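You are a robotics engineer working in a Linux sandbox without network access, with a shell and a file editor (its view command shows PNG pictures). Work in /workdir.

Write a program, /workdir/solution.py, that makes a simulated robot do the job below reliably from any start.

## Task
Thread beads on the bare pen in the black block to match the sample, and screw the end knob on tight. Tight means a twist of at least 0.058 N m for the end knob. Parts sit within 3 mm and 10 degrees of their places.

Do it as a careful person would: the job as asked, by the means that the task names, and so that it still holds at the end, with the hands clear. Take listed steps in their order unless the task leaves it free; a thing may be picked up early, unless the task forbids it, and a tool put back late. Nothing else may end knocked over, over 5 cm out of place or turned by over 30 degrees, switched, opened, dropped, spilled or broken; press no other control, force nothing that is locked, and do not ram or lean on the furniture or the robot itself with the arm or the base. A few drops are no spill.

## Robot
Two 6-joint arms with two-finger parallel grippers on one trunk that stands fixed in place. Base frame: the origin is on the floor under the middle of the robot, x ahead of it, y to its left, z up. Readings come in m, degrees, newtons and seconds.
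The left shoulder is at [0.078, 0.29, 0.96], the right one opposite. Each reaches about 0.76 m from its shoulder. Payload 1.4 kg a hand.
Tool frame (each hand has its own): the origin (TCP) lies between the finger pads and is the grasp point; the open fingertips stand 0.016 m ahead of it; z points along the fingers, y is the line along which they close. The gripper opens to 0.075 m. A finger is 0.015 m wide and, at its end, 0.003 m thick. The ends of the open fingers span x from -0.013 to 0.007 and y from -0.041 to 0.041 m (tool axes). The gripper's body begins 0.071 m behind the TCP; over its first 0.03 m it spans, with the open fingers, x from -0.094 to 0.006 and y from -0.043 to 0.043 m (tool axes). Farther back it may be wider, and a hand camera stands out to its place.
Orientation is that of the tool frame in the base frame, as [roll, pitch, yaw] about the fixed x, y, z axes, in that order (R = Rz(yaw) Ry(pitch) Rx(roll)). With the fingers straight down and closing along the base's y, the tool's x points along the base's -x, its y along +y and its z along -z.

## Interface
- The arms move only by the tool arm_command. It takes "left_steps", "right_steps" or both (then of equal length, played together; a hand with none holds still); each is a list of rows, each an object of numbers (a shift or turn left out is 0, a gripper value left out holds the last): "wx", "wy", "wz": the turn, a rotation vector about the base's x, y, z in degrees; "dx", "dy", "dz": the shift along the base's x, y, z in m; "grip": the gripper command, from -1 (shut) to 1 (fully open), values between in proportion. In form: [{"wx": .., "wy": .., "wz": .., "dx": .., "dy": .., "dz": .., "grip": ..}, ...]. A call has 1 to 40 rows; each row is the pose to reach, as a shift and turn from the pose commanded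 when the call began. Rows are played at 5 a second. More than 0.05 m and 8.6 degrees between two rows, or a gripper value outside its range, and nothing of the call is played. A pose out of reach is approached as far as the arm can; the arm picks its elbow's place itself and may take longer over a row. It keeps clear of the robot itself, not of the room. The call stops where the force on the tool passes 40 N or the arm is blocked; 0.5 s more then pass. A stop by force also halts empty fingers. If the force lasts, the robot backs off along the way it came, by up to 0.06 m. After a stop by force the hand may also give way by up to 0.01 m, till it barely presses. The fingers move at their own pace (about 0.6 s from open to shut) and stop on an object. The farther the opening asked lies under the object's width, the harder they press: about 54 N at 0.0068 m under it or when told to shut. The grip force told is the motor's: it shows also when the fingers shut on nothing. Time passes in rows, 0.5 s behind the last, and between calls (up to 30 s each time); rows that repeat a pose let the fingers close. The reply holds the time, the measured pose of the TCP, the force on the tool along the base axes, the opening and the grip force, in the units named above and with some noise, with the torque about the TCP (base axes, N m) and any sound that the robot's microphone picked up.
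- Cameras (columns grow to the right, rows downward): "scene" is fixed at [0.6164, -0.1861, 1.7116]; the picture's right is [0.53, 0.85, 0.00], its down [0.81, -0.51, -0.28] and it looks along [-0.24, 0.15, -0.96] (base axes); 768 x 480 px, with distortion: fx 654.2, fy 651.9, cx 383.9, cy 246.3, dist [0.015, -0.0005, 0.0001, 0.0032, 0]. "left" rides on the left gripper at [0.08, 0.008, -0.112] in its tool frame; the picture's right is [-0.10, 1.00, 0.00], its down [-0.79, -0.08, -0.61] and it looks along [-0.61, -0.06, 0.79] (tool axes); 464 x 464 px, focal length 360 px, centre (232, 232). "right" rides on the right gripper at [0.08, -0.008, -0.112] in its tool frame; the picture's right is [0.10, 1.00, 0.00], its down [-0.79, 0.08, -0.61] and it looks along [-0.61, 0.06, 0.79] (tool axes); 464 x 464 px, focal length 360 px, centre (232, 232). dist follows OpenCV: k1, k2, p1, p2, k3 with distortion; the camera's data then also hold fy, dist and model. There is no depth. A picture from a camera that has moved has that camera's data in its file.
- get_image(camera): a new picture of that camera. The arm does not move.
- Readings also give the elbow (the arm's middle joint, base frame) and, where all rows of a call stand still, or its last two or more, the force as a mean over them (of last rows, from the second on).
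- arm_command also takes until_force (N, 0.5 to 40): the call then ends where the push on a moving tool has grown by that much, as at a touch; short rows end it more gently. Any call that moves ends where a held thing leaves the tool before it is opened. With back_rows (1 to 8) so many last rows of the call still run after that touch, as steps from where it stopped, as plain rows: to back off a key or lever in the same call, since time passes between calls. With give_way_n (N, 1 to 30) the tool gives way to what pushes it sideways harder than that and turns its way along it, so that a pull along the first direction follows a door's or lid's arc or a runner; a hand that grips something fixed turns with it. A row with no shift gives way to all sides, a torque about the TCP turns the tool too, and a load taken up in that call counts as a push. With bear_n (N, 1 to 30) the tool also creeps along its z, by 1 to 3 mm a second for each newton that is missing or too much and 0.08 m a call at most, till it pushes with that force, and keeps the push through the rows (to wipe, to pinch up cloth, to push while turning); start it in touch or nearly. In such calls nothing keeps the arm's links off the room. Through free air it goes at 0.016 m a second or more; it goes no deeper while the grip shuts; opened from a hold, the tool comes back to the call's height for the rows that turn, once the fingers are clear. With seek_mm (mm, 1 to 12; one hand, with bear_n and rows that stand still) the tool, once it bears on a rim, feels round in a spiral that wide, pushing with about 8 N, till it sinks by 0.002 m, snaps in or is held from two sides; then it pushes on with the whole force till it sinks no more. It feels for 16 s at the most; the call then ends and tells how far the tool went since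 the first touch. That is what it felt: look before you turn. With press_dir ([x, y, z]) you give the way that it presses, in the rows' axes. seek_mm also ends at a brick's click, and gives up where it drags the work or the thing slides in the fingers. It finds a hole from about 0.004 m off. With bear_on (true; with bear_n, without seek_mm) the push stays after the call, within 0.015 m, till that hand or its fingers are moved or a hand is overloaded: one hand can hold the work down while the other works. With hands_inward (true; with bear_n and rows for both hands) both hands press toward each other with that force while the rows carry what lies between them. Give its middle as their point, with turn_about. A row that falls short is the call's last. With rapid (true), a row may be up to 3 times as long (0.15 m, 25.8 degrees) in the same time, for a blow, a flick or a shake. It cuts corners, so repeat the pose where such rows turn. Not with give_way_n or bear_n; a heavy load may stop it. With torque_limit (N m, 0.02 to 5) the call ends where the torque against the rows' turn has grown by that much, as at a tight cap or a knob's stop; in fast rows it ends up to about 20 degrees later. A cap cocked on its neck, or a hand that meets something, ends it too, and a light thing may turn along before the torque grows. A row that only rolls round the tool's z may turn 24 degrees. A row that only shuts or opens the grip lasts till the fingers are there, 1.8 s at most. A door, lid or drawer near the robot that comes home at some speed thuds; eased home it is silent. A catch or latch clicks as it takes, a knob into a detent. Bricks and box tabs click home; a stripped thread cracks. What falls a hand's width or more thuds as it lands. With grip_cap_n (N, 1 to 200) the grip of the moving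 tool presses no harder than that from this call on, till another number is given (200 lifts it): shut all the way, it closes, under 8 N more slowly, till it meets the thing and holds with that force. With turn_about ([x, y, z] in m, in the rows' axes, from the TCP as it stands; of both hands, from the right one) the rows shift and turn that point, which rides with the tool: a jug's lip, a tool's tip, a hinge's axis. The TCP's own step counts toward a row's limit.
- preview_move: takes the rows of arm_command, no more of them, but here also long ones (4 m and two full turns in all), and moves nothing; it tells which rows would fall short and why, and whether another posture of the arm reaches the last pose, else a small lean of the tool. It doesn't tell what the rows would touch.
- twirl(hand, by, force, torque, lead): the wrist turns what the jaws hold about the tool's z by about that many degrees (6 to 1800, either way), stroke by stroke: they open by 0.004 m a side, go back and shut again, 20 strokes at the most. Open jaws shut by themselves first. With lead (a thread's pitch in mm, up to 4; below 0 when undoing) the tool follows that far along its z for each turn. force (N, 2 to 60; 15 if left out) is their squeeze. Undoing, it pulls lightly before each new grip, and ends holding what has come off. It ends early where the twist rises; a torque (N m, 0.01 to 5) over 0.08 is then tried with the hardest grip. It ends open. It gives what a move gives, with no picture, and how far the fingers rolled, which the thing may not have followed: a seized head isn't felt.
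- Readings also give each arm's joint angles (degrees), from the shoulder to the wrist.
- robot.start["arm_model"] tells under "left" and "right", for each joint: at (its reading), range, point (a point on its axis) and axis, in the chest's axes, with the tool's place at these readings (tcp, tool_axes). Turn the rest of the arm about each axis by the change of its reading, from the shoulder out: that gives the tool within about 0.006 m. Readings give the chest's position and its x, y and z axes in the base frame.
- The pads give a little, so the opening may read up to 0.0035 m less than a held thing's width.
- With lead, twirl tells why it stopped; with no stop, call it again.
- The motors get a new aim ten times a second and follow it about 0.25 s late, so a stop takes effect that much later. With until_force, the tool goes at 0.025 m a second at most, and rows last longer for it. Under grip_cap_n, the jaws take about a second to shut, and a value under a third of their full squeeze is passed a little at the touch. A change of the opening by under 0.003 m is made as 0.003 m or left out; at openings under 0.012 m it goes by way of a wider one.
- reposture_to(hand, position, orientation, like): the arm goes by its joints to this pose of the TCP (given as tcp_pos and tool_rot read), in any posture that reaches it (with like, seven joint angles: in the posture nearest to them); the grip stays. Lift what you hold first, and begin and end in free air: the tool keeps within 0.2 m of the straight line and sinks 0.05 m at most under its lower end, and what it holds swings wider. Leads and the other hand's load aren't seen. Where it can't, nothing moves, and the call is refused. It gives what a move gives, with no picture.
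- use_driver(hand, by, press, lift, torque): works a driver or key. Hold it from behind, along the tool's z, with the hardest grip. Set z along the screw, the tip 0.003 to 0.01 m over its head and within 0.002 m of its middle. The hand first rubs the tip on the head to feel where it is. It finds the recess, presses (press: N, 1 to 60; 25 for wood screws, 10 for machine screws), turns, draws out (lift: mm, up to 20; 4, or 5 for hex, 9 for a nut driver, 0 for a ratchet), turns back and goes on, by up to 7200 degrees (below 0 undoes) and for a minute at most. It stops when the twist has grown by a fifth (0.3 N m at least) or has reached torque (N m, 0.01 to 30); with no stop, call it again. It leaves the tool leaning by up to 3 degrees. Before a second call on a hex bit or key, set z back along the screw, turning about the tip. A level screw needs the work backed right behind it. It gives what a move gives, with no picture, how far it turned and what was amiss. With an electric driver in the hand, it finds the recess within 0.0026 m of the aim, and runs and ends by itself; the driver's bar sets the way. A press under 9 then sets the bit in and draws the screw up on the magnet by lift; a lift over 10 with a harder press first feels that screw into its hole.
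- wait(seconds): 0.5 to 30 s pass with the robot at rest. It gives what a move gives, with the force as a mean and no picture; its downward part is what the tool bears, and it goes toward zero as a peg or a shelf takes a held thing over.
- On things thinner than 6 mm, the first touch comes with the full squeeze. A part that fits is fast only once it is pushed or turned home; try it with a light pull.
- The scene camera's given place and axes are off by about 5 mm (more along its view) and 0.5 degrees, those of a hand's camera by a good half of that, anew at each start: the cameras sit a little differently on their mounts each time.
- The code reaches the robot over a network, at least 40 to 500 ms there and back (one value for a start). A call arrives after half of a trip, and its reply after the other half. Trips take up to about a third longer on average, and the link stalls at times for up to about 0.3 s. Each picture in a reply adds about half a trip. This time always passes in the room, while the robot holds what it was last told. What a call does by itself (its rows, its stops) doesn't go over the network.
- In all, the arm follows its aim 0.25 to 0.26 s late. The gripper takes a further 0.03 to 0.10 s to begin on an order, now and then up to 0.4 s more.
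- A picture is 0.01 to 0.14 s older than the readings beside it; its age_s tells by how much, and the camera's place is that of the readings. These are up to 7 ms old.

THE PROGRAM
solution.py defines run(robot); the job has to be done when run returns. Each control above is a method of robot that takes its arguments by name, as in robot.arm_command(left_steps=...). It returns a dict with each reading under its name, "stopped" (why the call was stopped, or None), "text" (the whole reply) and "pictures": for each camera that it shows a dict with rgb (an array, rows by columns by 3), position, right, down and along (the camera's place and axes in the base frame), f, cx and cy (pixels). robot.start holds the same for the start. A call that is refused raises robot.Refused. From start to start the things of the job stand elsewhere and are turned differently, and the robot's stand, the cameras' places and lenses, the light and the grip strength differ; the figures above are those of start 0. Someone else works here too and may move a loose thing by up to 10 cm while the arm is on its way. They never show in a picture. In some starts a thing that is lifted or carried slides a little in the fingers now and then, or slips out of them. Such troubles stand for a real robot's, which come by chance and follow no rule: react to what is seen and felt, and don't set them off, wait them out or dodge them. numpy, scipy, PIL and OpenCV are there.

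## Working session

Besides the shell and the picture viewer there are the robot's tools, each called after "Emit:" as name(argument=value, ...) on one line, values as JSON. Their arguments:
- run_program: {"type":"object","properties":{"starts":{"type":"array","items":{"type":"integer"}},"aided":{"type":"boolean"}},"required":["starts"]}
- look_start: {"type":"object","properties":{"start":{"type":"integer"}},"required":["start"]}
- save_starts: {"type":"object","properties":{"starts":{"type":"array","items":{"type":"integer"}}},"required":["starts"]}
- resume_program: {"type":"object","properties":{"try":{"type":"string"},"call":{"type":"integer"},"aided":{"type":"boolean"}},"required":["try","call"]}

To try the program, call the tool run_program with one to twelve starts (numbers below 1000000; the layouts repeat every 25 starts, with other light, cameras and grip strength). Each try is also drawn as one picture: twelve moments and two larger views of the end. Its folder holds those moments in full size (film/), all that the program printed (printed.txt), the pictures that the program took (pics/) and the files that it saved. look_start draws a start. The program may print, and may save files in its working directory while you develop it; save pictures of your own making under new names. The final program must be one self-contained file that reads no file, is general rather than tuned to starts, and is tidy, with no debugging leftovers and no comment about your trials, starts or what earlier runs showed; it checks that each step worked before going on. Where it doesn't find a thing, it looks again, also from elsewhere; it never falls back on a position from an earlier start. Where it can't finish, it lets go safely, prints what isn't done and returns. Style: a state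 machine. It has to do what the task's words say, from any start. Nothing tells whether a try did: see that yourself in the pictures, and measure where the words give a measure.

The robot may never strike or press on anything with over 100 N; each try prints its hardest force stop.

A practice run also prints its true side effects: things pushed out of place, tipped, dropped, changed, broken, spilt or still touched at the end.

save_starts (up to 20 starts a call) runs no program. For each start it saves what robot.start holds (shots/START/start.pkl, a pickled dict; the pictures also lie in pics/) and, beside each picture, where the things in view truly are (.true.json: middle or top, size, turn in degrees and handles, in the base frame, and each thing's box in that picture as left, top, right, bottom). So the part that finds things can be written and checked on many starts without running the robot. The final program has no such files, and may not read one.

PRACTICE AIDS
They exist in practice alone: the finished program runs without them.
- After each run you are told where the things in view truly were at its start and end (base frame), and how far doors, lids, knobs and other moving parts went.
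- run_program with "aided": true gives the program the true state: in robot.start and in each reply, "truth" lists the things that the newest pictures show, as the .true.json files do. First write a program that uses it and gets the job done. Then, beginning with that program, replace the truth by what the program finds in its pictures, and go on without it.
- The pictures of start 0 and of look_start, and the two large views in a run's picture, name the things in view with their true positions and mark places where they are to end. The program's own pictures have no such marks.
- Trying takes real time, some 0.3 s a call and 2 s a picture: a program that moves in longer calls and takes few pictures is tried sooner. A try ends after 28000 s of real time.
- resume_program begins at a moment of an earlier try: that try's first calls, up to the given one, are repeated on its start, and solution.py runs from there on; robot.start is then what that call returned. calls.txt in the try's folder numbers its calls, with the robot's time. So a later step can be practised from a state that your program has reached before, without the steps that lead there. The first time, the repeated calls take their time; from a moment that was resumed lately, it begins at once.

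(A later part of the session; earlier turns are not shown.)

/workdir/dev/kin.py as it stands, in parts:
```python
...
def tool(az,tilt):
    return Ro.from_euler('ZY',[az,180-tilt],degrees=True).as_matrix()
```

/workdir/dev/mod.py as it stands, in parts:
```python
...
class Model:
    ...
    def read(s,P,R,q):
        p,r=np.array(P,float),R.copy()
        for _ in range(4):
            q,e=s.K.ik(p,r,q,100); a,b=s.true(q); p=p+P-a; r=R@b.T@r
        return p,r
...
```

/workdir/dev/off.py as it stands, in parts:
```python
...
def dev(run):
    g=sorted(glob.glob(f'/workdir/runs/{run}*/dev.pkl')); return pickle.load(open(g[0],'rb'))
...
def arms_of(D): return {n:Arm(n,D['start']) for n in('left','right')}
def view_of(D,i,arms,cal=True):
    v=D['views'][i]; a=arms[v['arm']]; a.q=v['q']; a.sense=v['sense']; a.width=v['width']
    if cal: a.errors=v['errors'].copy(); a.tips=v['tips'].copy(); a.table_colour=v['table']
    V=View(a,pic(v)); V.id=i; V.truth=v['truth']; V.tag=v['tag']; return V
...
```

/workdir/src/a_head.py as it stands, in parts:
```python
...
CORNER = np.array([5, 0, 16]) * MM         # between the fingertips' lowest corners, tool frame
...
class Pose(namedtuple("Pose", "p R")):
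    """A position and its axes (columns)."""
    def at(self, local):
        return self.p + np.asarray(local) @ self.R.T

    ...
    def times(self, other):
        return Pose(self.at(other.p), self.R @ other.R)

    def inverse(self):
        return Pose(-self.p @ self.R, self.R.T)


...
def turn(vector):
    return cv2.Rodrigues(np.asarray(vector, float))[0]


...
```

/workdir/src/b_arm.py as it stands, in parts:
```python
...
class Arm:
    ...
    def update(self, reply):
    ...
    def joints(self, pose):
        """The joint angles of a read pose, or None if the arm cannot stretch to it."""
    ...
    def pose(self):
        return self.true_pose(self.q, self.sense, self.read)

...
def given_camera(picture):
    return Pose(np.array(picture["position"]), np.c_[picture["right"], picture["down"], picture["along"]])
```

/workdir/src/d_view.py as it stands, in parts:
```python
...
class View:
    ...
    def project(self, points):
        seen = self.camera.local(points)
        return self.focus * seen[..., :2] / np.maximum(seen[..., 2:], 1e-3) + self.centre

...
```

```bash
cd /workdir; cat src/d_view.py src/e_calibrate.py src/f_ground.py
```

```text
# ---------------------------------------------------------------- pictures

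class View:
    """A hand camera's picture, in colours relative to the table's green."""

    def __init__(self, arm, picture):
        self.arm, self.q, self.sense = arm, arm.q, arm.sense
        self.read = given_camera(picture).times(arm.given_mount.inverse())
        self.rgb, self.focus = picture["rgb"], picture["f"]
        self.centre = np.array([picture["cx"], picture["cy"]]) - 0.5
        self.smooth = smooth = cv2.GaussianBlur(self.rgb.astype(np.float32), (0, 0), 0.6) + 1
        hsv = cv2.cvtColor(self.rgb, cv2.COLOR_RGB2HSV)
        green = cv2.inRange(hsv, (36, 30, 60), (80, 150, 255)) > 0
        if green.sum() > 4000 or arm.table_colour is None:
            arm.table_colour = np.median(smooth[green] if green.any() else smooth[0], axis=0)
        self.smooth_table = arm.table_colour
        logs = np.log(smooth / arm.table_colour)
        self.colour = np.dstack([logs[..., 0] - logs[..., 1], logs[..., 2] - logs[..., 1], logs.mean(axis=2)])
        self.table = np.float32((norm(self.colour[..., :2]) < 0.11) & (self.colour[..., 2] > -1.2))
        self.spotted = {}
        self.place()

    def place(self):
        self.tool = self.arm.true_pose(self.q, self.sense, self.read)
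        self.camera = self.tool.times(self.arm.mount())

    def sightings(self, kind):
        if kind not in self.spotted:
            self.spotted[kind] = spot(self, kind)
        return self.spotted[kind]

    def project(self, points):
        seen = self.camera.local(points)
        return self.focus * seen[..., :2] / np.maximum(seen[..., 2:], 1e-3) + self.centre

    def ray(self, pixel):
        slope = (np.asarray(pixel) - self.centre) / self.focus
        return unit(np.concatenate([slope, np.ones_like(slope[..., :1])], axis=-1)) @ self.camera.R.T

    def on_plane(self, pixel, point):
        """Where a pixel's ray meets the upright plane through a point that faces the camera."""
        ray, facing = self.ray(pixel), flat(point - self.camera.p)
        return self.camera.p + ray * (facing @ facing) / (ray @ facing)

    def across(self, point):
        """The level direction that runs across the line of sight to a point."""
        return unit(np.cross(UP, point - self.camera.p))

    def at_height(self, pixel, height):
        ray = self.ray(pixel)
        return self.camera.p + ray * (height - self.camera.p[2]) / np.minimum(ray[..., 2:], -1e-3)


def sample(image, pixels):
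    """The image's values at (rows of) pixels; zero outside it."""
    return cv2.remap(image, pixels.astype(np.float32), None, cv2.INTER_LINEAR)


class Kind:
    """A kind of part: its profile (radius, height about its middle, in mm) and its colour."""

    def __init__(self, name, profile, colour, spread, darkest=-1.6, floors=(0, BOARD)):
        self.name, self.colour, self.spread, self.darkest = name, np.array(colour), np.array(spread), darkest
        self.radius, self.half = np.max(profile, axis=0) * MM
        self.profile = np.array(profile) * MM
        self.levels = TABLE + np.array(floors) + self.half      # where its middle can be at rest
        self.points = np.vstack([radius * heading(a) + height * UP for radius, height in profile
                                 for a in np.arange(24) * np.pi / 12]) * MM

    def likeness(self, colour):
        near = np.clip(2.5 - 2 * norm((colour[..., :2] - self.colour[:2]) / self.spread), 0, 1)
        return near * np.clip(0.5 + 3 * (colour[..., 2] - self.darkest), 0, 1)


def ball(radius, half):
    return [(np.sqrt(radius ** 2 - z ** 2), z) for z in np.linspace(-half, half, 9)]


ROUND, FACETED = ball(8.4, 7), [(5.7, -5), (8.5, -1.3), (8.5, 1.3), (5.7, 5)]
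BEADS = [Kind("gold", [(5, -4), (7, -2.7), (7, 2.7), (5, 4)], (0.36, -0.75, -0.3), (0.24, 0.33)),
         Kind("purple", ROUND, (0.53, 0.85, -0.4), (0.3, 0.42)),
         Kind("white", FACETED, (0.19, 0.10, 0.35), (0.10, 0.11), -0.45),
         Kind("pink", ball(10.8, 8.5), (0.80, 0.45, 0), (0.3, 0.2)),
         Kind("teal", ROUND, (-0.85, 0.13, -0.45), (0.5, 0.22)),
         Kind("blue", FACETED, (-0.22, 0.76, -0.45), (0.3, 0.38)),
         Kind("yellow", ROUND, (0.38, -1.35, -0.25), (0.25, 0.7))]
KNOB = Kind("knob", [(7, -7.5), (7, 1), (6.4, 1.1), (5.9, 3.5), (4.5, 5.6), (2.4, 7), (0, 7.5)],
            (0.13, 0.10, 0), (0.17, 0.07), -0.9)
BARREL = Kind("barrel", [(6.5, -14), (6.5, 14)], (1.2, 0.72, -0.3), (0.48, 0.4), -2.2, [BLOCK[2]])
WOOD = Kind("wood", [(0, 0)], (0.44, -0.3, 0), (0.14, 0.12))
PEN_BLOCK = Kind("block", [(0, 0)], (0.2, 0.12, -1.2), (0.2, 0.2), -4)
PEN_BLOCK.points = np.array(list(product((-0.5, 0.5), repeat=3))) * BLOCK
PARTS = BEADS + [KNOB]


def silhouette(view, points, count=64):
    """Evenly spaced pixels on the outline of a convex thing, and their outward normals."""
    hull = cv2.convexHull(view.project(points).astype(np.float32))[:, 0]
    hull = np.vstack([hull, hull[0]])
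    along = np.r_[0, np.cumsum(norm(np.diff(hull, axis=0)))]
    marks = np.linspace(0, along[-1], count, endpoint=False)
    rim = np.c_[np.interp(marks, along, hull[:, 0]), np.interp(marks, along, hull[:, 1])]
    tangents = unit(np.roll(rim, -1, axis=0) - np.roll(rim, 1, axis=0))
    return rim, tangents[:, ::-1] * [1, -1]


Fit = namedtuple("Fit", "pixel share score")


def trace(view, kind, centre, reach, axes=np.eye(3)):
    """Fit a part's outline within `reach` pixels of where `centre` shows.

    Returns the pixel of its middle, the share of the outline that was seen and the fit's score.
    """
    rim, normals = silhouette(view, centre + kind.points @ axes.T)
    step = 0.2
    offsets = np.arange(-1.5 * reach, 1.5 * reach + 2 * step, step)
    strips = rim[:, None] + normals[:, None] * offsets[:, None]

    def beside(image, pixels):
        return sample(image, strips + normals[:, None] * pixels)

    outer, inner = beside(view.smooth, 0.7), beside(view.smooth, -0.7)
    edge = norm(outer - inner) / (norm(view.smooth_table) * 0.15)
    inside, outside = [np.mean([kind.likeness(beside(view.colour, side * depth)) for depth in (0.7, 1.5, 2.5)], axis=0)
                       for side in (-1, 1)]
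    score = 0.6 * inside * edge / (1 + edge) + 0.4 * (inside - outside)
    shift = np.zeros(2)
    for span in (reach, 0.15 * reach):
        shifts = shift + span * np.dstack(np.meshgrid(*[np.linspace(-1, 1, 21)] * 2)).reshape(-1, 2)
        places = np.dstack(np.broadcast_arrays((shifts @ normals.T - offsets[0]) / step, np.arange(len(rim))))
        values = sample(score, places)
        best = values.sum(axis=1).argmax()
        shift = shifts[best]
    return Fit(view.project(centre) + shift, np.mean(values[best] > 0.15), values[best].mean())


Sighting = namedtuple("Sighting", "view kind pixel share colour wood")


def spot(view, kind):
    """Whatever in a view looks like a standing part of one kind."""
    mask = np.uint8(cv2.GaussianBlur(kind.likeness(view.colour), (0, 0), 1.2) > 0.35)
    _, labels, stats, middles = cv2.connectedComponentsWithStats(mask)
    found = []
    for label in np.flatnonzero(stats[1:, 4] >= 12) + 1:
        centre = view.at_height(middles[label], kind.levels[0])
        if not 0.06 < norm(centre - view.camera.p) < 0.9:
            continue
        rim = silhouette(view, centre + kind.points)[0]
        area, size = cv2.contourArea(rim.astype(np.float32)), np.ptp(rim, axis=0)
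        if not 0.2 < stats[label, 4] / area < 1.8 or np.any(stats[label, 2:4] > 1.35 * size + 3):
            continue
        pixel, share, _ = trace(view, kind, centre, 2 + 0.2 * size.max())
        rings = sample(view.colour, pixel + np.multiply.outer([0.3, 0.45, 0.6, 1.6], rim - view.project(centre)))
        colour = np.median(rings[:3], axis=(0, 1)) - [0, 0, np.percentile(rings[3, :, 2], 65)]
        if share > 0.35:
            found.append(Sighting(view, kind, pixel, share, colour, WOOD.likeness(rings[3]).mean()))
    return found


def looks_like(kind, colour, share):
    nearest = min(PARTS, key=lambda each: norm((colour - each.colour) * [1, 1, 0.5]))
    return kind is BARREL or (nearest is kind and norm((colour - kind.colour)[:2] / kind.spread) < 0.85
                              and (share > 0.7 or kind is KNOB))


class Thing:
    """A part that was found: its kind and the place of its middle."""

    def __init__(self, kind, place, sightings=()):
        self.kind, self.place, self.sightings = kind, place, sightings
        self.raised = place[2] > kind.levels[0] + BOARD / 2


def gather(views, kind, gate, least=3):
    """The things on which at least so many sightings of one kind agree within `gate` pixels."""
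    sightings, things = [s for view in views for s in view.sightings(kind)], []
    if len(sightings) < least:
        return things
    places = np.array([s.view.at_height(s.pixel, level) for level in kind.levels for s in sightings])
    votes = np.maximum(1 - np.transpose([norm(s.view.project(places) - s.pixel) / gate for s in sightings]) ** 2, 0)
    while True:
        best = votes.sum(axis=1).argmax()
        members = np.flatnonzero(votes[best])
        if len(members) < least:
            return things
        votes[:, members] = 0
        agreed = [sightings[i] for i in members]
        if looks_like(kind, np.median([s.colour for s in agreed], axis=0), np.median([s.share for s in agreed])):
            on_table = np.median([s.wood for s in agreed]) < 0.2
            things.append(Thing(kind, meet(agreed, kind.levels[0] if on_table else places[best, 2]), agreed))


def meet(sightings, height, slack=0.01 * MM):
    """The point within about `slack` of a height that lies nearest to the sightings' rays."""
    weight = (0.1 * DEG / slack) ** 2
    normal, pull = np.diag([0, 0, weight]), weight * height * UP
    for s in sightings:
        ray, eye = s.view.ray(s.pixel), s.view.camera.p
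        across = (np.eye(3) - np.outer(ray, ray)) / norm(s.view.at_height(s.pixel, height) - eye) ** 2
        normal, pull = normal + across, pull + across @ eye
    return np.linalg.solve(normal, pull)


def seen_empty(views, place):
    """In how many views there is only table at a place."""
    return sum(sample(view.table, view.project(place)[None, None]).item() > 0.9 for view in views)


def take_stock(views):
    """All the things that the views agree on, the best seen first, one to a place."""
    found = [thing for kind in PARTS + [BARREL] for thing in gather(views, kind, 3.5 if kind in BEADS else 6)]
    things = []
    for thing in sorted(found, key=lambda each: -sum(s.share for s in each.sightings)):
        if (2 * seen_empty(views, thing.place) < len(thing.sightings)
                and all(norm(flat(thing.place - other.place)) > (0.05 if other.kind is BARREL else 0.014)
                        for other in things)):
            things.append(thing)
    return things


def find_rod(view, foot, tip, lowest, reach):
    """How far across the view the rod's tip lies from `tip`, and how clearly the rod shows."""
    step, side = 0.1 * MM, view.across(tip)
    heights = np.arange(max(lowest, tip[2] - 30 * MM), tip[2] - 1.5 * MM, 0.5 * MM)
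    part = ((heights - foot[2]) / (tip[2] - foot[2]))[:, None, None]
    offsets = np.arange(-reach, reach, step)
    grid = foot + part * (tip - foot + offsets[:, None] * side)

    def beside(way):
        return sample(view.smooth, view.project(grid + way * side)) / norm(view.smooth_table)

    blur = norm(tip - view.camera.p) / view.focus
    left, right = beside(-ROD - 2.2 * blur), beside(ROD + 2.2 * blur)
    inner = [beside(way) for way in np.linspace(-ROD, ROD, 7)]
    ridge = np.mean([np.minimum(np.minimum(norm(each - left), norm(each - right)), 0.15) for each in inner], axis=0)
    score = np.mean(ridge - 0.3 * np.minimum(norm(left - right), 0.2), axis=0)
    return offsets[score.argmax()], score.max()


def match(views, kind, centre):
    """How much the side of a threaded part that faces each view has the kind's colour."""
    heights = np.linspace(-0.7, 0.7, 6) * kind.half
    radii = np.interp(heights, kind.profile[:, 1], kind.profile[:, 0])
    scores = []
    for view in views:
        facing = np.array([heading(azimuth_of(view.camera.p - centre) + a) for a in np.linspace(-0.5, 0.5, 5)])
        points = centre + radii[:, None, None] * facing + heights[:, None, None] * UP
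        scores.append(kind.likeness(sample(view.colour, view.project(points))).mean())
    return np.mean(scores)


def read_stack(views, barrel):
    """The beads on a finished pen from the collar up, each with how well it matches."""
    length = round((TIP - COLLAR) / MM)
    best = {0: (0.0, [])}
    for foot in range(length):
        for kind in BEADS if foot in best else []:
            height = round(2 * kind.half / MM)
            score = match(views, kind, flat(barrel) + (COLLAR + foot * MM + kind.half) * UP)
            total, stack = best[foot]
            if total + score * height > best.get(foot + height, (-1,))[0]:
                best[foot + height] = (total + score * height, stack + [(kind, score)])
    ends = [foot for foot in best if length - 11 <= foot <= length - 3]
    return best[max(ends, key=lambda foot: best[foot][0] / foot)][1]


def block_turn(view, place, angles):
    """Which of some turns about the vertical fits the pen block's outline best, and how well."""
    centre = flat(place) + (TABLE + BLOCK[2] / 2) * UP
    scores = [trace(view, PEN_BLOCK, centre, 6, turn(angle * UP)).score for angle in angles]
    return angles[np.argmax(scores)], max(scores)


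# ---------------------------------------------------------------- calibration

def find_fingertips(arm, views):
    """Place the open fingertips, which stay dark in all of an arm's views, in its camera's frame."""
    zoom, reach = 4, 30
    brightest = np.max([view.colour[..., 2] for view in views], axis=0)
    span = np.array([0, OPEN / 2 + 1.6 * MM, 0])
    rays = []
    for tip in (CORNER - span, CORNER + span):
        seen = arm.given_mount.local(tip)
        grid = np.dstack(np.meshgrid(*[np.arange(-reach, reach, 1 / zoom)] * 2))
        grid += views[0].focus * seen[:2] / seen[2] + views[0].centre
        patch = np.exp(sample(brightest, grid))
        dark = patch < np.mean(np.percentile(patch, [4, 70]))
        labels = cv2.connectedComponents(dark.astype(np.uint8))[1]
        finger = grid[labels == 1 + np.bincount(labels[-1], minlength=2)[1:].argmax()]
        if len(finger) < 100:
            raise Trouble(f"the {arm.name} camera does not show its fingertips")
        top = finger[:, 1].min()
        pixel = [finger[finger[:, 1] < top + 3, 0].mean(), top]
        rays.append(np.r_[(pixel - views[0].centre) / views[0].focus, 1])
    depths = np.linalg.lstsq(np.c_[-rays[0], rays[1]], 2 * span @ arm.given_mount.R, rcond=None)[0]
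    arm.tips = depths @ rays / 2


def adjust(arms, points, slack, sightings, noise):
    """Fit the arms' errors and the points to sightings (view, point's number, pixel).

    The points stay within about `slack` (x, y, z each) of where they are given.
    """
    views = {view for view, _, _ in sightings}
    count = len(Arm.SPREAD)
    expected = np.r_[np.tile(Arm.EXPECTED, len(arms)), points.ravel()]
    weights = np.r_[np.tile(Arm.SPREAD, len(arms)), slack.ravel()] ** -2.0
    state = np.r_[np.concatenate([arm.errors for arm in arms]), points.ravel()]
    first = count * len(arms)
    for _ in range(6):
        normal, pull = np.diag(weights), weights * (expected - state)
        twists = {view: view.arm.twists(view) for view in views}
        for view, number, pixel in sightings:
            own, place = count * arms.index(view.arm) + np.arange(count), first + 3 * number + np.arange(3)
            point = state[place]
            seen = view.camera.local(point)
            slope = view.focus / seen[2] * np.c_[np.eye(2), -seen[:2] / seen[2]] @ view.camera.R.T
            rows = np.c_[slope @ np.c_[-np.eye(3), skew(point - view.camera.p)] @ twists[view], slope]
            miss = pixel - view.project(point)
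            weight = 1 / (noise ** 2 + miss @ miss / 4)
            columns = np.r_[own, place]
            normal[np.ix_(columns, columns)] += weight * rows.T @ rows
            pull[columns] += weight * rows.T @ miss
        state = state + np.linalg.solve(normal, pull)
        for arm, errors in zip(arms, state[:first].reshape(-1, count)):
            arm.errors = errors.copy()
        for view in views:
            view.place()
    return state[first:].reshape(-1, 3)


def calibrate(arms, views):
    """Fit the arms to the sightings of beads, matching them ever more strictly."""
    for gate, noise in ((45, 8), (15, 2), (7, 0.8), (4, 0.5)):
        things = [thing for kind in BEADS if gate < 10 or kind.name not in ("gold", "white")
                  for thing in gather(views, kind, gate)[:2 if kind.name == "gold" else 1]]
        if len(things) < 3:
            raise Trouble("too few beads in view to calibrate the arms")
        wood = np.array([np.median([s.wood for s in thing.sightings]) for thing in things])
        places = [meet(thing.sightings, thing.kind.levels[int(share > 0.4)]) for thing, share in zip(things, wood)]
        slack = np.c_[np.full((len(things), 2), 0.1), np.where(abs(wood - 0.4) < 0.25, 6, 0.4) * MM]
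        seen = [(s.view, number, s.pixel) for number, thing in enumerate(things) for s in thing.sightings]
        adjust(arms, np.array(places), slack, seen, noise)
        for view in views:
            view.place()


# ---------------------------------------------------------------- obstacles

class Ground:
    """What stands on the table: the columns that no view saw through to its green."""

    CELL, ORIGIN, SIZE = 4 * MM, np.array([-0.2, -0.9]), (300, 450)
    BEAM = np.array([0.165, 0.45, 0.865])                     # the corner of the robot's shoulder beam
    LEVELS = np.array([2, 18, 36, 56, 90, 130, 175]) * MM    # heights that are tested
    TOPS = np.r_[15 * MM, LEVELS[2:], 0.3, np.inf]            # of what is left there; then the walls

    def __init__(self):
        self.cells = np.dstack(np.indices(self.SIZE)) * self.CELL + self.ORIGIN
        self.distances = None

    def carve(self, views, arms):
        free = np.zeros((len(self.LEVELS), *self.SIZE), bool)
        for view in views:
            for level, height in zip(free, self.LEVELS):
                points = np.dstack([self.cells, np.full(self.SIZE, TABLE + height)])
                level |= sample(view.table, view.project(points)) > 0.9
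        top = cv2.morphologyEx(free[0].astype(np.uint8), cv2.MORPH_OPEN, np.ones((7, 7)))
        _, labels, stats, _ = cv2.connectedComponentsWithStats(top)
        corners = np.argwhere(labels == 1 + stats[1:, 4].argmax())
        stand = np.vstack([(arm.base[:2] + 0.13 * heading(a)[:2] - self.ORIGIN) / self.CELL
                           for arm in arms for a in np.arange(8) * np.pi / 4])
        self.top, self.room_mask = self.hull(corners), self.hull(np.vstack([corners, stand]))
        self.solid = ~np.logical_or.accumulate(free) & cv2.erode(self.top, np.ones((7, 7))).astype(bool)

    def clip(self, place, radius, level):
        """Forget what stands round a place from a level up; balls stand for it instead."""
        self.solid[level:, norm(self.cells - place[:2]) < radius] = False

    def hull(self, cells):
        outline = cv2.convexHull(np.int32(cells[:, ::-1]))
        return cv2.fillConvexPoly(np.zeros(self.SIZE, np.uint8), outline, 1)

    def measure(self):
        layers = [*(~self.solid).astype(np.uint8), self.room_mask]
        self.distances = np.array([cv2.distanceTransform(layer, cv2.DIST_L2, 5) for layer in layers]) * self.CELL

    def room(self, balls, others=(), lowest=0):
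        """The least room between an arm's balls and the obstacles, `others` among them.

        The fingers may reach below level `lowest`.
        """
        hand = balls[:HAND]
        least = np.min(norm(np.maximum(np.c_[hand[:, 0], abs(hand[:, 1]), hand[:, 2]] - self.BEAM, 0)) - hand[:, 3])
        if self.distances is None:
            return least
        i, j = np.clip(np.rint((balls[:, :2] - self.ORIGIN) / self.CELL), 0, np.subtract(self.SIZE, 1)).astype(int).T
        above = np.maximum(balls[:, 2] - TABLE - self.TOPS[:, None], 0)
        room = np.hypot(self.distances[:, i, j], above) - balls[:, 3]
        room[-1, HAND + 4:] = np.inf
        room[:lowest, :FINGERS] = np.inf
        return min(least, room.min(), gap_between(balls, np.array(others)) if len(others) else np.inf)
```

```bash
cd /workdir; cat dev/foot.py dev/off.py; cat runs/022_start106/printed.txt; ls runs/022_start106; cat dev/lay.py | head -40
```

```text
# ---- dev only
import pickle, sys, traceback, time
np.set_printoptions(precision=1, suppress=True, linewidth=200)
DEV = dict(calls=[], views=[], notes=[])
class Logged:
    def __init__(s, r): s._r = r; s.start = r.start; s.Refused = r.Refused; DEV['start'] = r.start; DEV['truth'] = r.start.get('truth')
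    def __getattr__(s, fn):
        def call(**k):
            r = getattr(s._r, fn)(**k)
            DEV['calls'].append((fn, k, {a: b for a, b in r.items() if a != 'pictures'}))
            if 'truth' in r: DEV['truth'] = r['truth']
            ex = [l for l in r['text'].split('\n') if l and not l.startswith(('left_', 'right_', 'chest', 'clock', 'taken', 'head pan', 'left joints allow', 'right joints allow'))]
            if ex or r.get('stopped'): print('  !!', len(DEV['calls']), r.get('stopped'), str(ex)[:200])
            return r
        return call
def note(*a): print(len(DEV['calls']), *a)
_vi = View.__init__
def _view(s, arm, picture):
    _vi(s, arm, picture); s.id = len(DEV['views'])
    p = dict(picture); p['rgb'] = cv2.imencode('.png', p['rgb'])[1]
    DEV['views'].append(dict(arm=arm.name, q=arm.q, sense=arm.sense, width=arm.width, picture=p, truth=DEV['truth'], call=len(DEV['calls']),
        tag=[f.name for f in traceback.extract_stack()[-6:-2]], errors=arm.errors.copy(), tips=arm.tips.copy(), table=arm.table_colour))
_run = run
def run(robot):
    View.__init__ = _view; t = time.time(); c = time.process_time()
    try: _run(Logged(robot))
    except Exception: traceback.print_exc(file=sys.stdout)
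    finally:
        print('calls', len(DEV['calls']), 'views', len(DEV['views']), 'real %.0f cpu %.0f' % (time.time() - t, time.process_time() - c))
        pickle.dump(DEV, open('dev.pkl', 'wb'))
import sys,glob,pickle,time; sys.path.insert(0,'/workdir/dev')
from prog import *
import prog
from common import sheet,crop,lab
np.set_printoptions(precision=2,suppress=True,linewidth=220)
def dev(run):
    g=sorted(glob.glob(f'/workdir/runs/{run}*/dev.pkl')); return pickle.load(open(g[0],'rb'))
def pic(v):
    p=dict(v['picture']); p['rgb']=cv2.imdecode(p['rgb'],1); return p
def arms_of(D): return {n:Arm(n,D['start']) for n in('left','right')}
def view_of(D,i,arms,cal=True):
    v=D['views'][i]; a=arms[v['arm']]; a.q=v['q']; a.sense=v['sense']; a.width=v['width']
    if cal: a.errors=v['errors'].copy(); a.tips=v['tips'].copy(); a.table_colour=v['table']
    V=View(a,pic(v)); V.id=i; V.truth=v['truth']; V.tag=v['tag']; return V
def things(D,n=None):
    T={}
    for t in [D['start'].get('truth',[])]+[v['truth'] or [] for v in D['views'][:n]]:
        for x in t: T[x['name'],tuple(x['centre'])]=x
    return list(T.values())
def half(im): return cv2.resize(im,None,fx=.5,fy=.5,interpolation=cv2.INTER_AREA)
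STARTS=(100,101,103,108,110,112,117,119,120)
def calibrated(s):
    C=pickle.load(open('/workdir/dev/cal21.pkl','rb'))[s]; D=dev('021_start%d'%s); A=arms_of(D)
    for n,a in A.items(): a.errors,a.tips=C[n]
    return D,A,[view_of(D,i,A,0) for i in range(len(D['views']))]
sample: gold, purple, white, pink, teal, gold, knob
81    31 part [ 0.5  0.4 -0.8] 0.62 rod 2.8 0.103
81    32 part [-2.3  1.2 -0.7] 0.48 rod -0.4 0.093
81   miss 5.89 [ 3.1 -0.4  0. ]
90    33 part [ 0.3  0.3 -0. ] 0.59 rod 3.5 0.106
90    34 part [-2.   1.1 -0.2] 0.42 rod -0.6 0.097
90   miss 0.88 [3.5 0.4 0. ]
99    35 part [ 0.3  0.3 -0.1] 0.55 rod 3.2 0.105
99    36 part [-1.3  0.8 -1. ] 0.39 rod -0.9 0.103
99   miss 0.65 [3.1 0.5 0. ]
109    37 part [0.6 0.5 0. ] 0.59 rod 3.6 0.101
109    38 part [-1.6  0.9  0.4] 0.47 rod -0.8 0.100
109   miss 0.09 [3.2 0.4 0. ]
110   sink [-0.4 -0.1  0.9]
111   sink [-0.5  0.  -4.4]
112   sink [-1.4  0.3 -4.9]
114    39 part [0.4 0.3 0.7] 0.56 rod 2.6 0.073
114    40 part [-1.6  0.9  0. ] 0.45 rod -0.7 0.106
114   after 1.35
115   lowered [-0.3  0.3  1.3]
118   seated [-0.9  0.5 -0.5] 0.78125 0.709263622049946
gold bead threaded
143    45 part [0.5 0.4 1.5] 0.86 rod 0.7 0.097
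143    46 part [-2.7  1.4  2. ] 0.45 rod 2.2 0.109
143   miss 2.48 [ 0.6 -0.6  0. ]
150    47 part [-0.3 -0.3  0.2] 0.89 rod 2.1 0.111
150    48 part [-3.3  1.8  1. ] 0.42 rod 1.9 0.107
150   miss 2.16 [2.6 0.8 0. ]
155    49 part [0.7 0.6 1.7] 0.84 rod 1.8 0.101
155    50 part [-2.5  1.4  1.7] 0.44 rod 2.2 0.112
155   miss 1.61 [0.9 0.3 0. ]
163    51 part [-0.1 -0.   1.5] 0.88 rod 2.9 0.100
163    52 part [-2.1  1.2  1.1] 0.41 rod 1.9 0.107
163   miss 2.14 [1.9 2.4 0. ]
174    53 part [0.2 0.2 1.6] 0.86 rod 1.5 0.099
174    54 part [-2.   1.1  1.4] 0.39 rod 1.6 0.111
174   miss 1.46 [1.1 0.6 0. ]
185    55 part [0.1 0.1 1.1] 0.88 rod 2.5 0.095
185    56 part [-1.9  1.   1. ] 0.38 rod 1.6 0.114
185   miss 1.78 [1.6 1.8 0. ]
align: the part does not line up with the rod
calls 187 views 57 real 141 cpu 10
calls.txt
dev.pkl
film
film.png
pics
printed.txt
solution.py
import sys; sys.path.insert(0,'dev')
from common import *
import os
for s in list(range(25))+[25,26,27,28,33,35,36,37,42,45,48,62,67,70,1012,1017,1020]:
    T=alltruth(s); N={}
    for t in T: N.setdefault(t['name'].split()[0]+('b' if t['name'].startswith('pen') else ''),[]).append(t)
    pen=(N.get('bare') or N.get('penb') or [None])[0]
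    if pen is None: print(s,'no pen'); continue
    c=np.array(pen['centre'][:2]); yaw=(N.get('pin') or [pen])[0]['yaw']+90
    a=np.radians(yaw); R=np.array([[np.cos(a),-np.sin(a)],[np.sin(a),np.cos(a)]])
    d=lambda p:'%2.0f/%2.0f'%(100*np.hypot(p[0]-.06,p[1]-.3),100*np.hypot(p[0]-.06,p[1]+.3))
    rel=lambda p:'(%3.0f,%3.0f)'%tuple(100*R.T@(np.array(p[:2])-c))
    out='%4d y%3.0f pen%s %s'%(s,yaw,np.round(c,2),d(c))
    out+=' S'+(rel(N['sample'][0]['centre']) if 'sample' in N else '?')
    for k in('gold','purple','white','pink','teal','end'):
        for t in N.get(k,[]): out+=' '+k[:2]+rel(t['centre'])+('*' if t['foot_top_z'][0]>0.745 else '')
    far=max([min(np.hypot(t['centre'][0]-.06,t['centre'][1]-.3),np.hypot(t['centre'][0]-.06,t['centre'][1]+.3)) for k in('gold','purple','white','pink','teal','end') for t in N.get(k,[])])
    print(out.replace(' ,',',').replace('( ','(').replace('( ','(').replace(', ',',').replace(', ',','),'far %.2f'%far)
```

```bash
cd /workdir; cat > dev/w1.py <<'E'
from off import *
D=dev('022'); A=arms_of(D)
ims=[]
for i in range(45,57):
    V=view_of(D,i,A)
    c=V.project(V.tool.at(CORNER)) if i%2 else np.array([232,150])
    if i==46: print(V.tag)
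    ims.append(V.rgb)
im=np.vstack([np.hstack(ims[0:8:2][:3]),np.hstack(ims[1:8:2][:3])])
cv2.imwrite('a.png',im[...,::-1])
arm=A[D['views'][45]['arm']]
for n in range(138,187):
    fn,k,r=D['calls'][n]
    if fn=='arm_command' and arm.name+'_steps' in k:
        arm.update(r); print(n,len(k[arm.name+'_steps']),np.degrees(arm.q),arm.pose.p*1e3, r[arm.name+'_contact_force'], arm.width)
    else: print(n,fn)
E
cd dev; python w1.py
```

```text
['run', 'run', 'align', 'measure']
138 11 [ 25.12  28.26  81.12  34.52  74.13 -20.19] [487.54  73.66 940.33] [0.2, -0.6, 1.9] 0.0151
139 arm_command
140 8 [ 24.93  28.85  84.02  31.08  73.98 -20.27] [487.96  73.97 924.25] [-2.4, 1.3, 0.9] 0.0151
141 get_image
142 get_image
143 9 [ 24.86  29.12  83.77  30.91  73.81 -20.36] [489.43  73.25 923.83] [3.2, -2.5, 2.2] 0.0151
144 9 [ 24.74  29.48  83.41  31.08  73.65 -20.42] [490.18  73.03 922.68] [-0.7, -0.8, 1.1] 0.0151
145 9 [ 24.92  29.62  83.73  31.16  73.7  -20.35] [488.33  73.27 919.59] [-5.4, 1.5, -0.6] 0.0151
146 9 [ 24.91  29.73  82.94  31.8   73.8  -20.34] [489.41  72.99 922.27] [-7.0, 2.5, -0.9] 0.0151
147 9 [ 25.04  29.99  82.59  31.94  73.94 -20.34] [490.16  72.48 921.89] [-8.1, 1.8, -1.5] 0.0151
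148 get_image
149 get_image
150 8 [ 24.77  30.15  82.5   32.6   73.75 -20.43] [488.41  74.   920.15] [-4.6, 2.2, -0.1] 0.0151
151 9 [ 24.52  30.61  80.84  33.26  73.47 -20.64] [492.9   72.37 925.24] [2.3, -2.4, 0.9] 0.0151
152 9 [ 24.65  30.28  81.83  32.55  73.58 -20.6 ] [491.31  72.82 922.95] [-5.2, 2.3, -0.7] 0.0151
153 get_image
154 get_image
155 9 [ 24.82  29.82  82.66  32.38  73.66 -20.52] [488.48  73.56 921.91] [-3.6, 0.6, 0.3] 0.0151
156 9 [ 24.97  30.16  81.72  32.63  73.97 -20.54] [491.34  72.37 924.34] [-0.8, -0.6, 1.1] 0.0151
157 9 [ 25.01  30.02  82.52  32.24  73.84 -20.5 ] [489.3   72.82 921.38] [-1.5, 0.3, 1.2] 0.0151
158 9 [ 25.09  29.71  82.54  32.57  74.02 -20.45] [488.29  73.35 923.1 ] [1.0, -0.1, 1.2] 0.0151
159 9 [ 24.96  30.22  81.57  32.83  73.96 -20.5 ] [491.3   72.39 924.54] [0.1, -1.4, 2.1] 0.0151
160 9 [ 24.99  30.19  82.26  32.32  73.85 -20.36] [490.    72.52 921.6 ] [-3.2, 1.6, 0.2] 0.0151
161 get_image
162 get_image
163 8 [ 24.74  29.82  82.53  32.74  73.61 -20.49] [487.91  74.   922.21] [-5.5, 1.5, 0.7] 0.0151
164 8 [ 24.52  30.25  81.67  33.01  73.47 -20.54] [490.5   73.4  923.66] [-3.9, 0.6, 0.6] 0.0151
165 9 [ 24.35  30.41  81.46  33.06  73.47 -20.67] [491.84  74.42 923.51] [-0.4, 0.2, 1.2] 0.0151
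166 9 [ 24.42  30.26  81.84  32.9   73.58 -20.72] [490.95  74.85 922.69] [-1.6, -0.2, 1.1] 0.0151
167 9 [ 24.59  30.25  82.16  32.88  73.69 -20.66] [489.53  75.05 920.92] [-6.4, 2.1, -0.4] 0.0151
168 9 [ 24.45  30.49  81.28  33.13  73.56 -20.67] [492.23  74.08 923.81] [1.2, -2.2, 2.2] 0.0151
169 9 [ 24.54  30.22  82.07  32.9   73.66 -20.75] [489.91  75.06 921.59] [-6.1, 1.4, 0.2] 0.0151
170 9 [ 24.52  30.2   81.52  33.14  73.64 -20.68] [491.27  74.39 924.5 ] [-6.8, 1.8, -0.3] 0.0151
171 9 [ 24.51  30.24  81.67  33.07  73.35 -20.72] [490.61  74.01 923.55] [0.8, -1.9, 1.7] 0.0151
172 get_image
173 get_image
174 9 [ 24.78  29.96  82.01  32.75  73.73 -20.59] [490.32  73.85 924.06] [1.4, -1.8, 2.5] 0.0151
175 9 [ 24.89  29.91  82.52  32.57  73.58 -20.59] [488.49  73.91 921.76] [-5.4, 2.0, 0.2] 0.0151
176 9 [ 24.93  30.47  81.83  33.06  73.49 -20.57] [489.19  73.17 920.81] [-5.6, 1.7, -0.4] 0.0151
177 9 [ 24.97  30.53  80.98  33.53  73.76 -20.53] [491.17  72.6  924.58] [1.0, -1.2, 2.5] 0.0151
178 9 [ 25.1   30.51  81.62  33.09  73.86 -20.39] [489.64  72.29 921.7 ] [-3.2, 0.3, 0.5] 0.0151
179 9 [ 24.84  30.48  81.09  33.37  73.44 -20.45] [490.86  71.83 924.66] [2.0, -1.4, 1.2] 0.0151
180 9 [ 24.87  30.04  82.04  33.02  73.59 -20.39] [488.44  73.12 922.86] [0.5, -1.0, 0.5] 0.0151
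181 9 [ 24.85  30.3   81.89  33.04  73.52 -20.44] [488.82  72.89 921.76] [-7.2, 1.8, 0.1] 0.0151
182 9 [ 24.75  30.89  81.18  33.47  73.31 -20.52] [489.96  72.31 920.62] [-7.5, 2.4, -1.5] 0.0151
183 get_image
184 get_image
185 39 [ -3.85 -12.35 103.66  70.9   88.22  -0.24] [ 279.04  317.23 1025.8 ] [4.0, -1.4, 3.0] 0.0151
186 arm_command
```

View /workdir/dev/a.png

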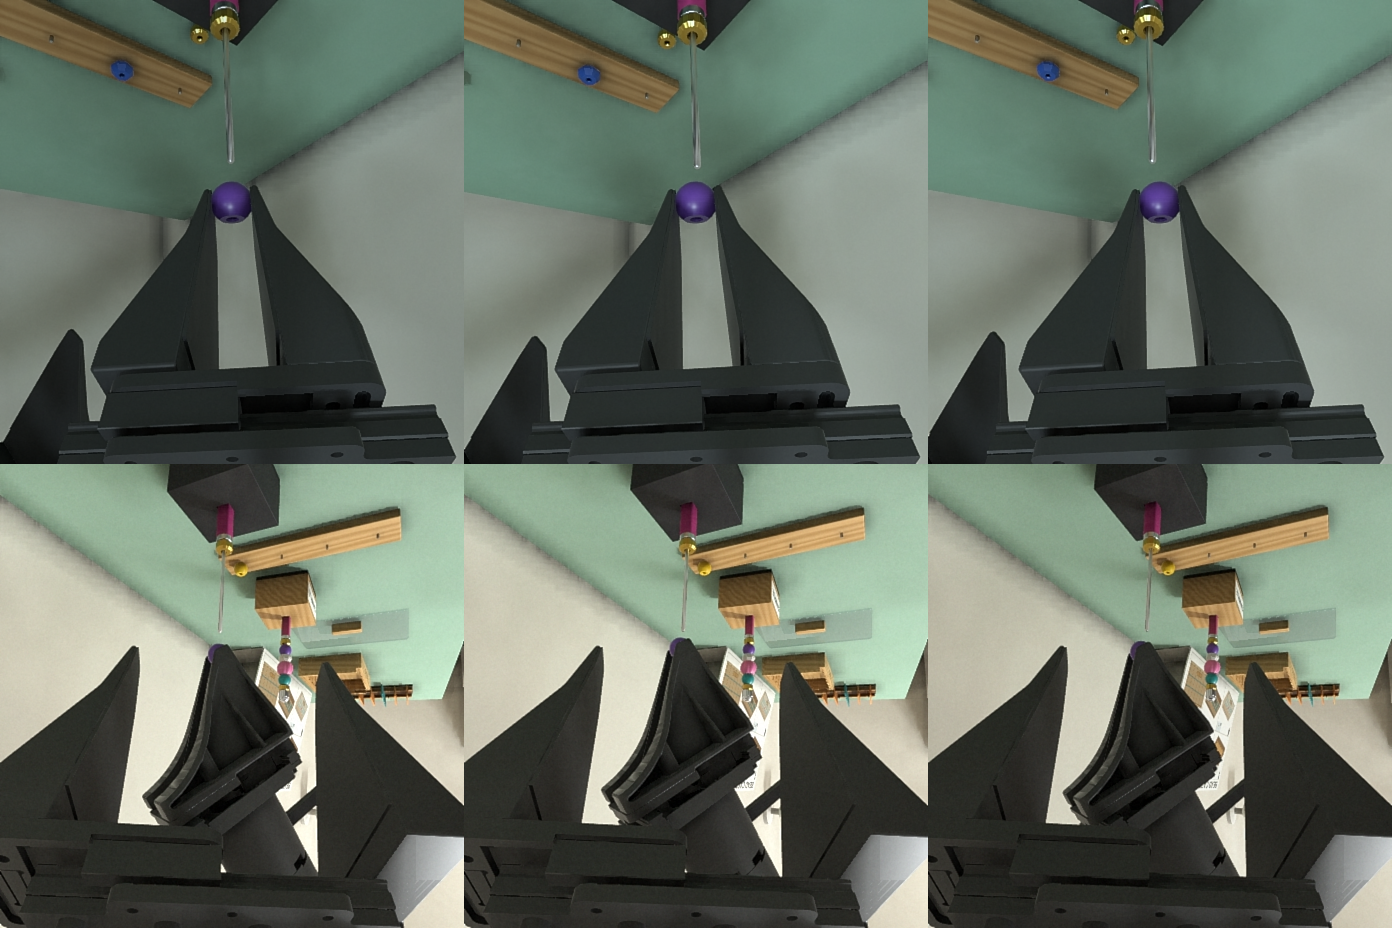

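```bash
cd /workdir; cat > dev/w2.py <<'E'
from off import *
import sys
D=dev(sys.argv[1]); A=arms_of(D); lo,hi=int(sys.argv[2]),int(sys.argv[3])
cmd={n:a.read for n,a in A.items()}
for n,(fn,k,r) in enumerate(D['calls'][:hi]):
    if fn=='arm_command':
        for name,arm in A.items():
            arm.update(r)
            if name+'_steps' in k:
                w=k[name+'_steps'][-1]; c=cmd[name]
                c=cmd[name]=Pose(c.p+[w['dx'],w['dy'],w['dz']],turn(np.radians([w['wx'],w['wy'],w['wz']]))@c.R)
                if n>=lo: print(n,name[0],len(k[name+'_steps']),'%.1f'%r['clock'],'lead',np.degrees(arm.joints(c)-arm.q),r[name+'_contact_force'])
    elif fn=='get_image' and n>=lo:
        v=[v for v in D['views'] if v['call']==n+1][0]; arm=A[v['arm']]
        rd=given_camera(v['picture']).times(arm.given_mount.inverse())
        print(n,'   pic',v['arm'][0],np.degrees(arm.joints(rd)-arm.q),(rd.p-arm.read.p)*1e3,v['picture'].get('age_s'))
E
cd dev; python w2.py 022 78 185
```

```text
78 l 8 226.9 lead [-0.33  0.75  0.3   0.35 -0.3  -0.03] [-5.4, 1.7, 0.5]
79    pic l [-0.01  0.19 -0.14  0.12 -0.03  0.04] [ 0.03 -0.06 -0.92] 0.044
80    pic r [-0.08 -0.22  0.35 -0.15 -0.09  0.  ] [-0.58 -0.81 -0.23] 0.018
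81 l 8 229.9 lead [-0.32  0.56  0.36  0.3  -0.39 -0.13] [0.5, -1.3, 0.5]
82 l 9 232.3 lead [-0.35  0.84  0.53  0.65 -0.46 -0.14] [-1.0, -0.1, 2.3]
83 l 9 234.8 lead [-0.46  0.58  0.62  0.18 -0.51 -0.14] [0.6, 0.1, 2.0]
84 l 9 237.4 lead [-0.37  0.81  0.09  0.49 -0.55 -0.07] [-5.7, 0.5, 0.2]
85 l 9 239.9 lead [-0.36  0.67  0.51  0.31 -0.51 -0.08] [3.0, -1.7, 2.6]
86 l 9 242.3 lead [-0.21  0.34  0.81 -0.36 -0.15  0.07] [-6.0, 1.1, 0.4]
87 l 9 244.8 lead [-0.33  0.78 -0.1   0.6  -0.28  0.08] [-6.3, 1.3, -0.3]
88    pic l [-0.01  0.09 -0.19  0.25 -0.04  0.04] [-0.2   0.03 -0.05] 0.032
89    pic r [-0.08 -0.27  0.45 -0.2  -0.14 -0.05] [-0.83 -0.87 -0.37] 0.039
90 l 8 247.7 lead [-0.34  0.68  0.43  0.09 -0.35 -0.07] [-2.1, 0.6, 1.2]
91 l 9 250.2 lead [-0.32  0.66  0.43  0.46 -0.38 -0.22] [-5.8, 2.2, 0.2]
92 l 9 252.7 lead [-0.31  0.75  0.6   0.23 -0.19 -0.14] [0.0, -1.0, 1.0]
93 l 9 255.1 lead [-0.26  0.52  0.94 -0.06 -0.29 -0.14] [0.7, -1.5, 2.2]
94 l 9 257.7 lead [-0.25  0.78  0.15  0.51 -0.38 -0.14] [-6.1, 0.9, -0.4]
95 l 9 260.3 lead [-0.16  0.55  0.49  0.3  -0.14 -0.04] [-5.4, 1.7, 0.0]
96 l 9 262.8 lead [-0.21  0.51  0.8  -0.05 -0.24  0.01] [2.7, -2.4, 1.5]
97    pic l [ 0.07  0.24 -0.24  0.04  0.06  0.07] [ 0.46 -0.79 -0.67] 0.02
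98    pic r [-0.08 -0.2   0.34 -0.14 -0.07 -0.05] [-0.52 -0.9  -0.33] 0.037
99 l 8 265.7 lead [-0.24  0.65  0.34  0.14 -0.16 -0.05] [-6.8, 1.5, 0.0]
100 l 9 268.2 lead [-0.25  0.52  0.6  -0.04 -0.33  0.03] [-5.9, 2.0, -0.1]
101 l 9 270.7 lead [-0.23  0.44  0.62 -0.19 -0.35  0.02] [-4.8, 1.2, 0.2]
102 l 9 273.2 lead [-0.4   0.69  0.73  0.11 -0.6   0.04] [-0.3, -0.9, 1.5]
103 l 9 275.8 lead [-0.22  0.8   0.05  0.52 -0.21 -0.02] [-6.6, 3.3, -0.7]
104 l 9 278.2 lead [-0.4   0.61  0.74  0.54 -0.41  0.01] [0.3, 0.0, 0.8]
105 l 9 280.7 lead [-0.33  0.53  0.82  0.04 -0.25  0.05] [-2.0, 0.0, 1.5]
106 l 9 283.2 lead [-0.2   0.78  0.58  0.43 -0.13  0.04] [0.9, -1.1, 2.5]
107    pic l [-0.03  0.11 -0.15  0.1  -0.    0.02] [ 0.31  0.11 -0.17] 0.03
108    pic r [-0.08 -0.21  0.29 -0.1  -0.17 -0.02] [-0.67 -0.58  0.02] 0.048
109 l 5 285.4 lead [-0.12  0.65  0.09 -0.22 -0.12 -0.06] [-1.7, -0.4, 0.8]
110 l 5 287.1 lead [-0.04  0.73  0.16 -0.07 -0.06 -0.03] [-1.0, 0.9, 1.4]
111 l 5 288.8 lead [-0.02  0.82 -0.04 -0.18  0.01  0.04] [-3.5, 1.4, 0.9]
112    pic l [ 0.02  0.12 -0.24  0.15 -0.02  0.04] [ 0.3  -0.39  0.22] 0.034
113    pic r [-0.1  -0.2   0.31 -0.12 -0.2  -0.05] [-0.61 -0.66 -0.05] 0.041
114 l 8 291.7 lead [ 0.23  0.68  0.82 -0.8   0.39  0.25] [1.2, 0.8, 1.7]
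115 l 3 293.2 lead [ 0.2   0.72  0.58 -0.58  0.33  0.3 ] [1.0, 1.2, 1.4]
116 l 13 296.5 lead [-0.14 -1.37  0.13 -0.11  0.1  -0.  ] [-1.4, 0.5, -2.6]
117    pic r [-0.08 -0.21  0.3  -0.14 -0.14  0.03] [-0.55 -0.64  0.06] 0.031
118 r 30 303.9 lead [-0.44 -0.68  0.57  0.38  0.44  0.44] [1.9, 1.2, 0.8]
119 l 40 312.6 lead [ 0.14  0.16  0.71 -0.47  0.    0.18] [0.4, 1.0, 2.9]
120 l 12 315.6 lead [ 0.16  0.33  0.52 -0.58  0.01  0.2 ] [0.9, -0.1, 1.3]
121    pic l [-0.06 -0.08 -0.05  0.13 -0.03 -0.05] [0.15 0.25 0.36] 0.031
122 l 6 317.8 lead [-0.08  0.3   0.56 -0.45 -0.1  -0.29] [0.4, -1.4, 2.8]
123    pic l [-0.06 -0.01 -0.08  0.05 -0.02 -0.04] [0.52 0.03 0.27] 0.033
124 l 3 319.4 lead [-0.05  0.45  0.49 -0.64  0.45 -0.37] [0.1, 0.0, 2.4]
125 l 1 320.3 lead [-0.24  0.29 -0.47  0.23 -0.21 -0.49] [-3.1, 1.2, 1.9]
126 l 1 321.2 lead [-0.33 -0.35 -0.1  -0.06 -0.23 -0.25] [1.9, -2.4, -3.1]
127 l 1 322.1 lead [-0.39 -0.44  0.34  0.06 -0.35 -0.3 ] [-2.2, -0.4, 1.0]
128 l 1 323.0 lead [-0.44 -0.43  0.48 -0.28 -0.38 -0.34] [-0.4, -0.5, -0.7]
129 l 1 323.9 lead [-0.32 -0.38  0.64 -0.49 -0.37 -0.32] [0.9, -1.5, -1.6]
130 l 1 324.7 lead [ 0.05 -0.43  0.73 -0.63  0.19  0.23] [1.8, -1.2, -1.0]
131    pic l [-0.08 -0.12 -0.1   0.26 -0.02 -0.05] [0.45 0.27 0.53] 0.027
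132 l 1 325.9 lead [ 0.21  0.43 -0.44 -0.21  0.26  0.42] [-3.4, 3.3, 2.8]
133 l 1 326.8 lead [ 0.07  0.24  0.49 -0.18 -0.04  0.16] [0.8, 0.2, 3.1]
134 l 1 327.7 lead [ 0.18 -0.39  0.5  -0.45  0.17  0.34] [0.0, 0.3, -0.2]
135 l 3 329.1 lead [ 0.15 -0.35  0.49 -0.48  0.21  0.39] [1.6, 0.7, 0.0]
136 l 5 330.8 lead [-0.08 -0.89 -0.31  0.42  0.02  0.18] [-0.3, 0.7, -4.4]
137 l 40 339.5 lead [-0.44  0.29 -0.13  0.09 -0.41 -0.43] [-5.5, 1.8, -2.5]
138 l 11 342.4 lead [-0.25  0.61  0.67 -0.73 -0.19 -0.48] [0.2, -0.6, 1.9]
139 r 30 349.1 lead [ 0.32  0.6  -0.46 -0.52 -0.61 -0.52] [-3.3, -2.8, -1.7]
140 l 8 351.4 lead [-0.32  0.87  0.46  0.4  -0.29 -0.12] [-2.4, 1.3, 0.9]
141    pic l [-0.07  0.05 -0.17  0.09 -0.04 -0.03] [0.63 0.29 0.46] 0.03
142    pic r [-0.09 -0.23  0.34 -0.18 -0.21 -0.04] [-0.61 -0.54  0.1 ] 0.038
143 l 9 354.4 lead [-0.24  0.81  0.49  0.51 -0.19  0.08] [3.2, -2.5, 2.2]
144 l 9 356.9 lead [-0.12  0.61  0.79  0.24 -0.02  0.15] [-0.7, -0.8, 1.1]
145 l 9 359.4 lead [-0.22  0.44  0.47  0.17 -0.03  0.13] [-5.4, 1.5, -0.6]
146 l 9 362.0 lead [-0.21  0.58  0.22  0.31 -0.12  0.13] [-7.0, 2.5, -0.9]
147 l 9 364.7 lead [-0.31  0.44  0.26  0.35 -0.24  0.15] [-8.1, 1.8, -1.5]
148    pic l [-0.05  0.05 -0.09  0.31 -0.07  0.03] [-0.63  0.55 -0.43] 0.037
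149    pic r [-0.13 -0.32  0.42 -0.18 -0.13 -0.04] [-0.59 -1.2   0.15] 0.032
150 l 8 367.6 lead [-0.29  0.53  0.35  0.09 -0.31 -0.12] [-4.6, 2.2, -0.1]
151 l 9 370.0 lead [-0.18  0.66  0.55  0.34 -0.11 -0.04] [2.3, -2.4, 0.9]
152 l 9 372.5 lead [-0.3   0.74  0.39  0.47 -0.22 -0.07] [-5.2, 2.3, -0.7]
153    pic l [-0.09  0.1  -0.26  0.12 -0.04  0.01] [0.93 0.35 0.61] 0.03
154    pic r [-0.1  -0.3   0.49 -0.27 -0.17  0.01] [-0.8  -0.84 -0.18] 0.048
155 l 9 375.6 lead [-0.34  0.65  0.46  0.31 -0.35  0.03] [-3.6, 0.6, 0.3]
156 l 9 378.0 lead [-0.44  0.6   0.76  0.4  -0.63  0.09] [-0.8, -0.6, 1.1]
157 l 9 380.5 lead [-0.41  0.47  0.64  0.36 -0.46  0.12] [-1.5, 0.3, 1.2]
158 l 9 383.0 lead [-0.47  0.85  0.2   0.37 -0.62  0.08] [1.0, -0.1, 1.2]
159 l 9 385.5 lead [-0.31  0.68  0.67  0.26 -0.55  0.16] [0.1, -1.4, 2.1]
160 l 9 388.0 lead [-0.26  0.47  0.68  0.3  -0.4   0.08] [-3.2, 1.6, 0.2]
161    pic l [-0.    0.08 -0.2   0.11 -0.06 -0.  ] [ 0.32 -0.29  0.38] 0.039
162    pic r [-0.08 -0.24  0.35 -0.18 -0.11  0.  ] [-0.56 -0.74 -0.06] 0.034
163 l 8 390.8 lead [-0.33  0.79  0.32  0.28 -0.27 -0.11] [-5.5, 1.5, 0.7]
164 l 8 393.2 lead [-0.29  0.84  0.31  0.46 -0.23 -0.22] [-3.9, 0.6, 0.6]
165 l 9 395.7 lead [-0.25  0.67  0.66  0.3  -0.3  -0.19] [-0.4, 0.2, 1.2]
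166 l 9 398.3 lead [-0.27  0.64  0.67  0.24 -0.39 -0.11] [-1.6, -0.2, 1.1]
167 l 9 400.7 lead [-0.39  0.65  0.29  0.31 -0.47 -0.13] [-6.4, 2.1, -0.4]
168 l 9 403.2 lead [-0.25  0.64  0.42  0.59 -0.34 -0.12] [1.2, -2.2, 2.2]
169 l 9 405.7 lead [-0.32  0.65  0.2   0.49 -0.43 -0.01] [-6.1, 1.4, 0.2]
170 l 9 408.2 lead [-0.28  0.84  0.21  0.61 -0.39 -0.07] [-6.8, 1.8, -0.3]
171 l 9 410.7 lead [-0.25  0.75  0.44  0.35 -0.1  -0.01] [0.8, -1.9, 1.7]
172    pic l [-0.02  0.13 -0.3   0.18  0.02  0.03] [ 0.57 -0.06  0.41] 0.025
173    pic r [-0.09 -0.3   0.48 -0.3  -0.12  0.01] [-0.63 -0.81 -0.15] 0.043
174 l 9 413.7 lead [-0.39  0.77  0.62  0.47 -0.62  0.03] [1.4, -1.8, 2.5]
175 l 9 416.2 lead [-0.36  0.88  0.25  0.42 -0.39  0.14] [-5.4, 2.0, 0.2]
176 l 9 418.7 lead [-0.35  0.64  0.2   0.33 -0.27  0.17] [-5.6, 1.7, -0.4]
177 l 9 421.2 lead [-0.38  0.73  0.41  0.36 -0.53  0.13] [1.0, -1.2, 2.5]
178 l 9 423.7 lead [-0.45  0.57  0.36  0.37 -0.61  0.05] [-3.2, 0.3, 0.5]
179 l 9 426.2 lead [-0.24  0.61  0.62  0.36 -0.22  0.06] [2.0, -1.4, 1.2]
180 l 9 428.6 lead [-0.32  0.87  0.27  0.31 -0.39 -0.04] [0.5, -1.0, 0.5]
181 l 9 431.1 lead [-0.33  0.92 -0.09  0.48 -0.34 -0.01] [-7.2, 1.8, 0.1]
182 l 9 433.7 lead [-0.26  0.54  0.06  0.41 -0.14  0.04] [-7.5, 2.4, -1.5]
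183    pic l [-0.01  0.08 -0.11  0.02  0.01  0.08] [ 0.31 -0.1  -0.02] 0.034
184    pic r [-0.07 -0.28  0.41 -0.16 -0.06  0.02] [-0.78 -0.93 -0.11] 0.042
```

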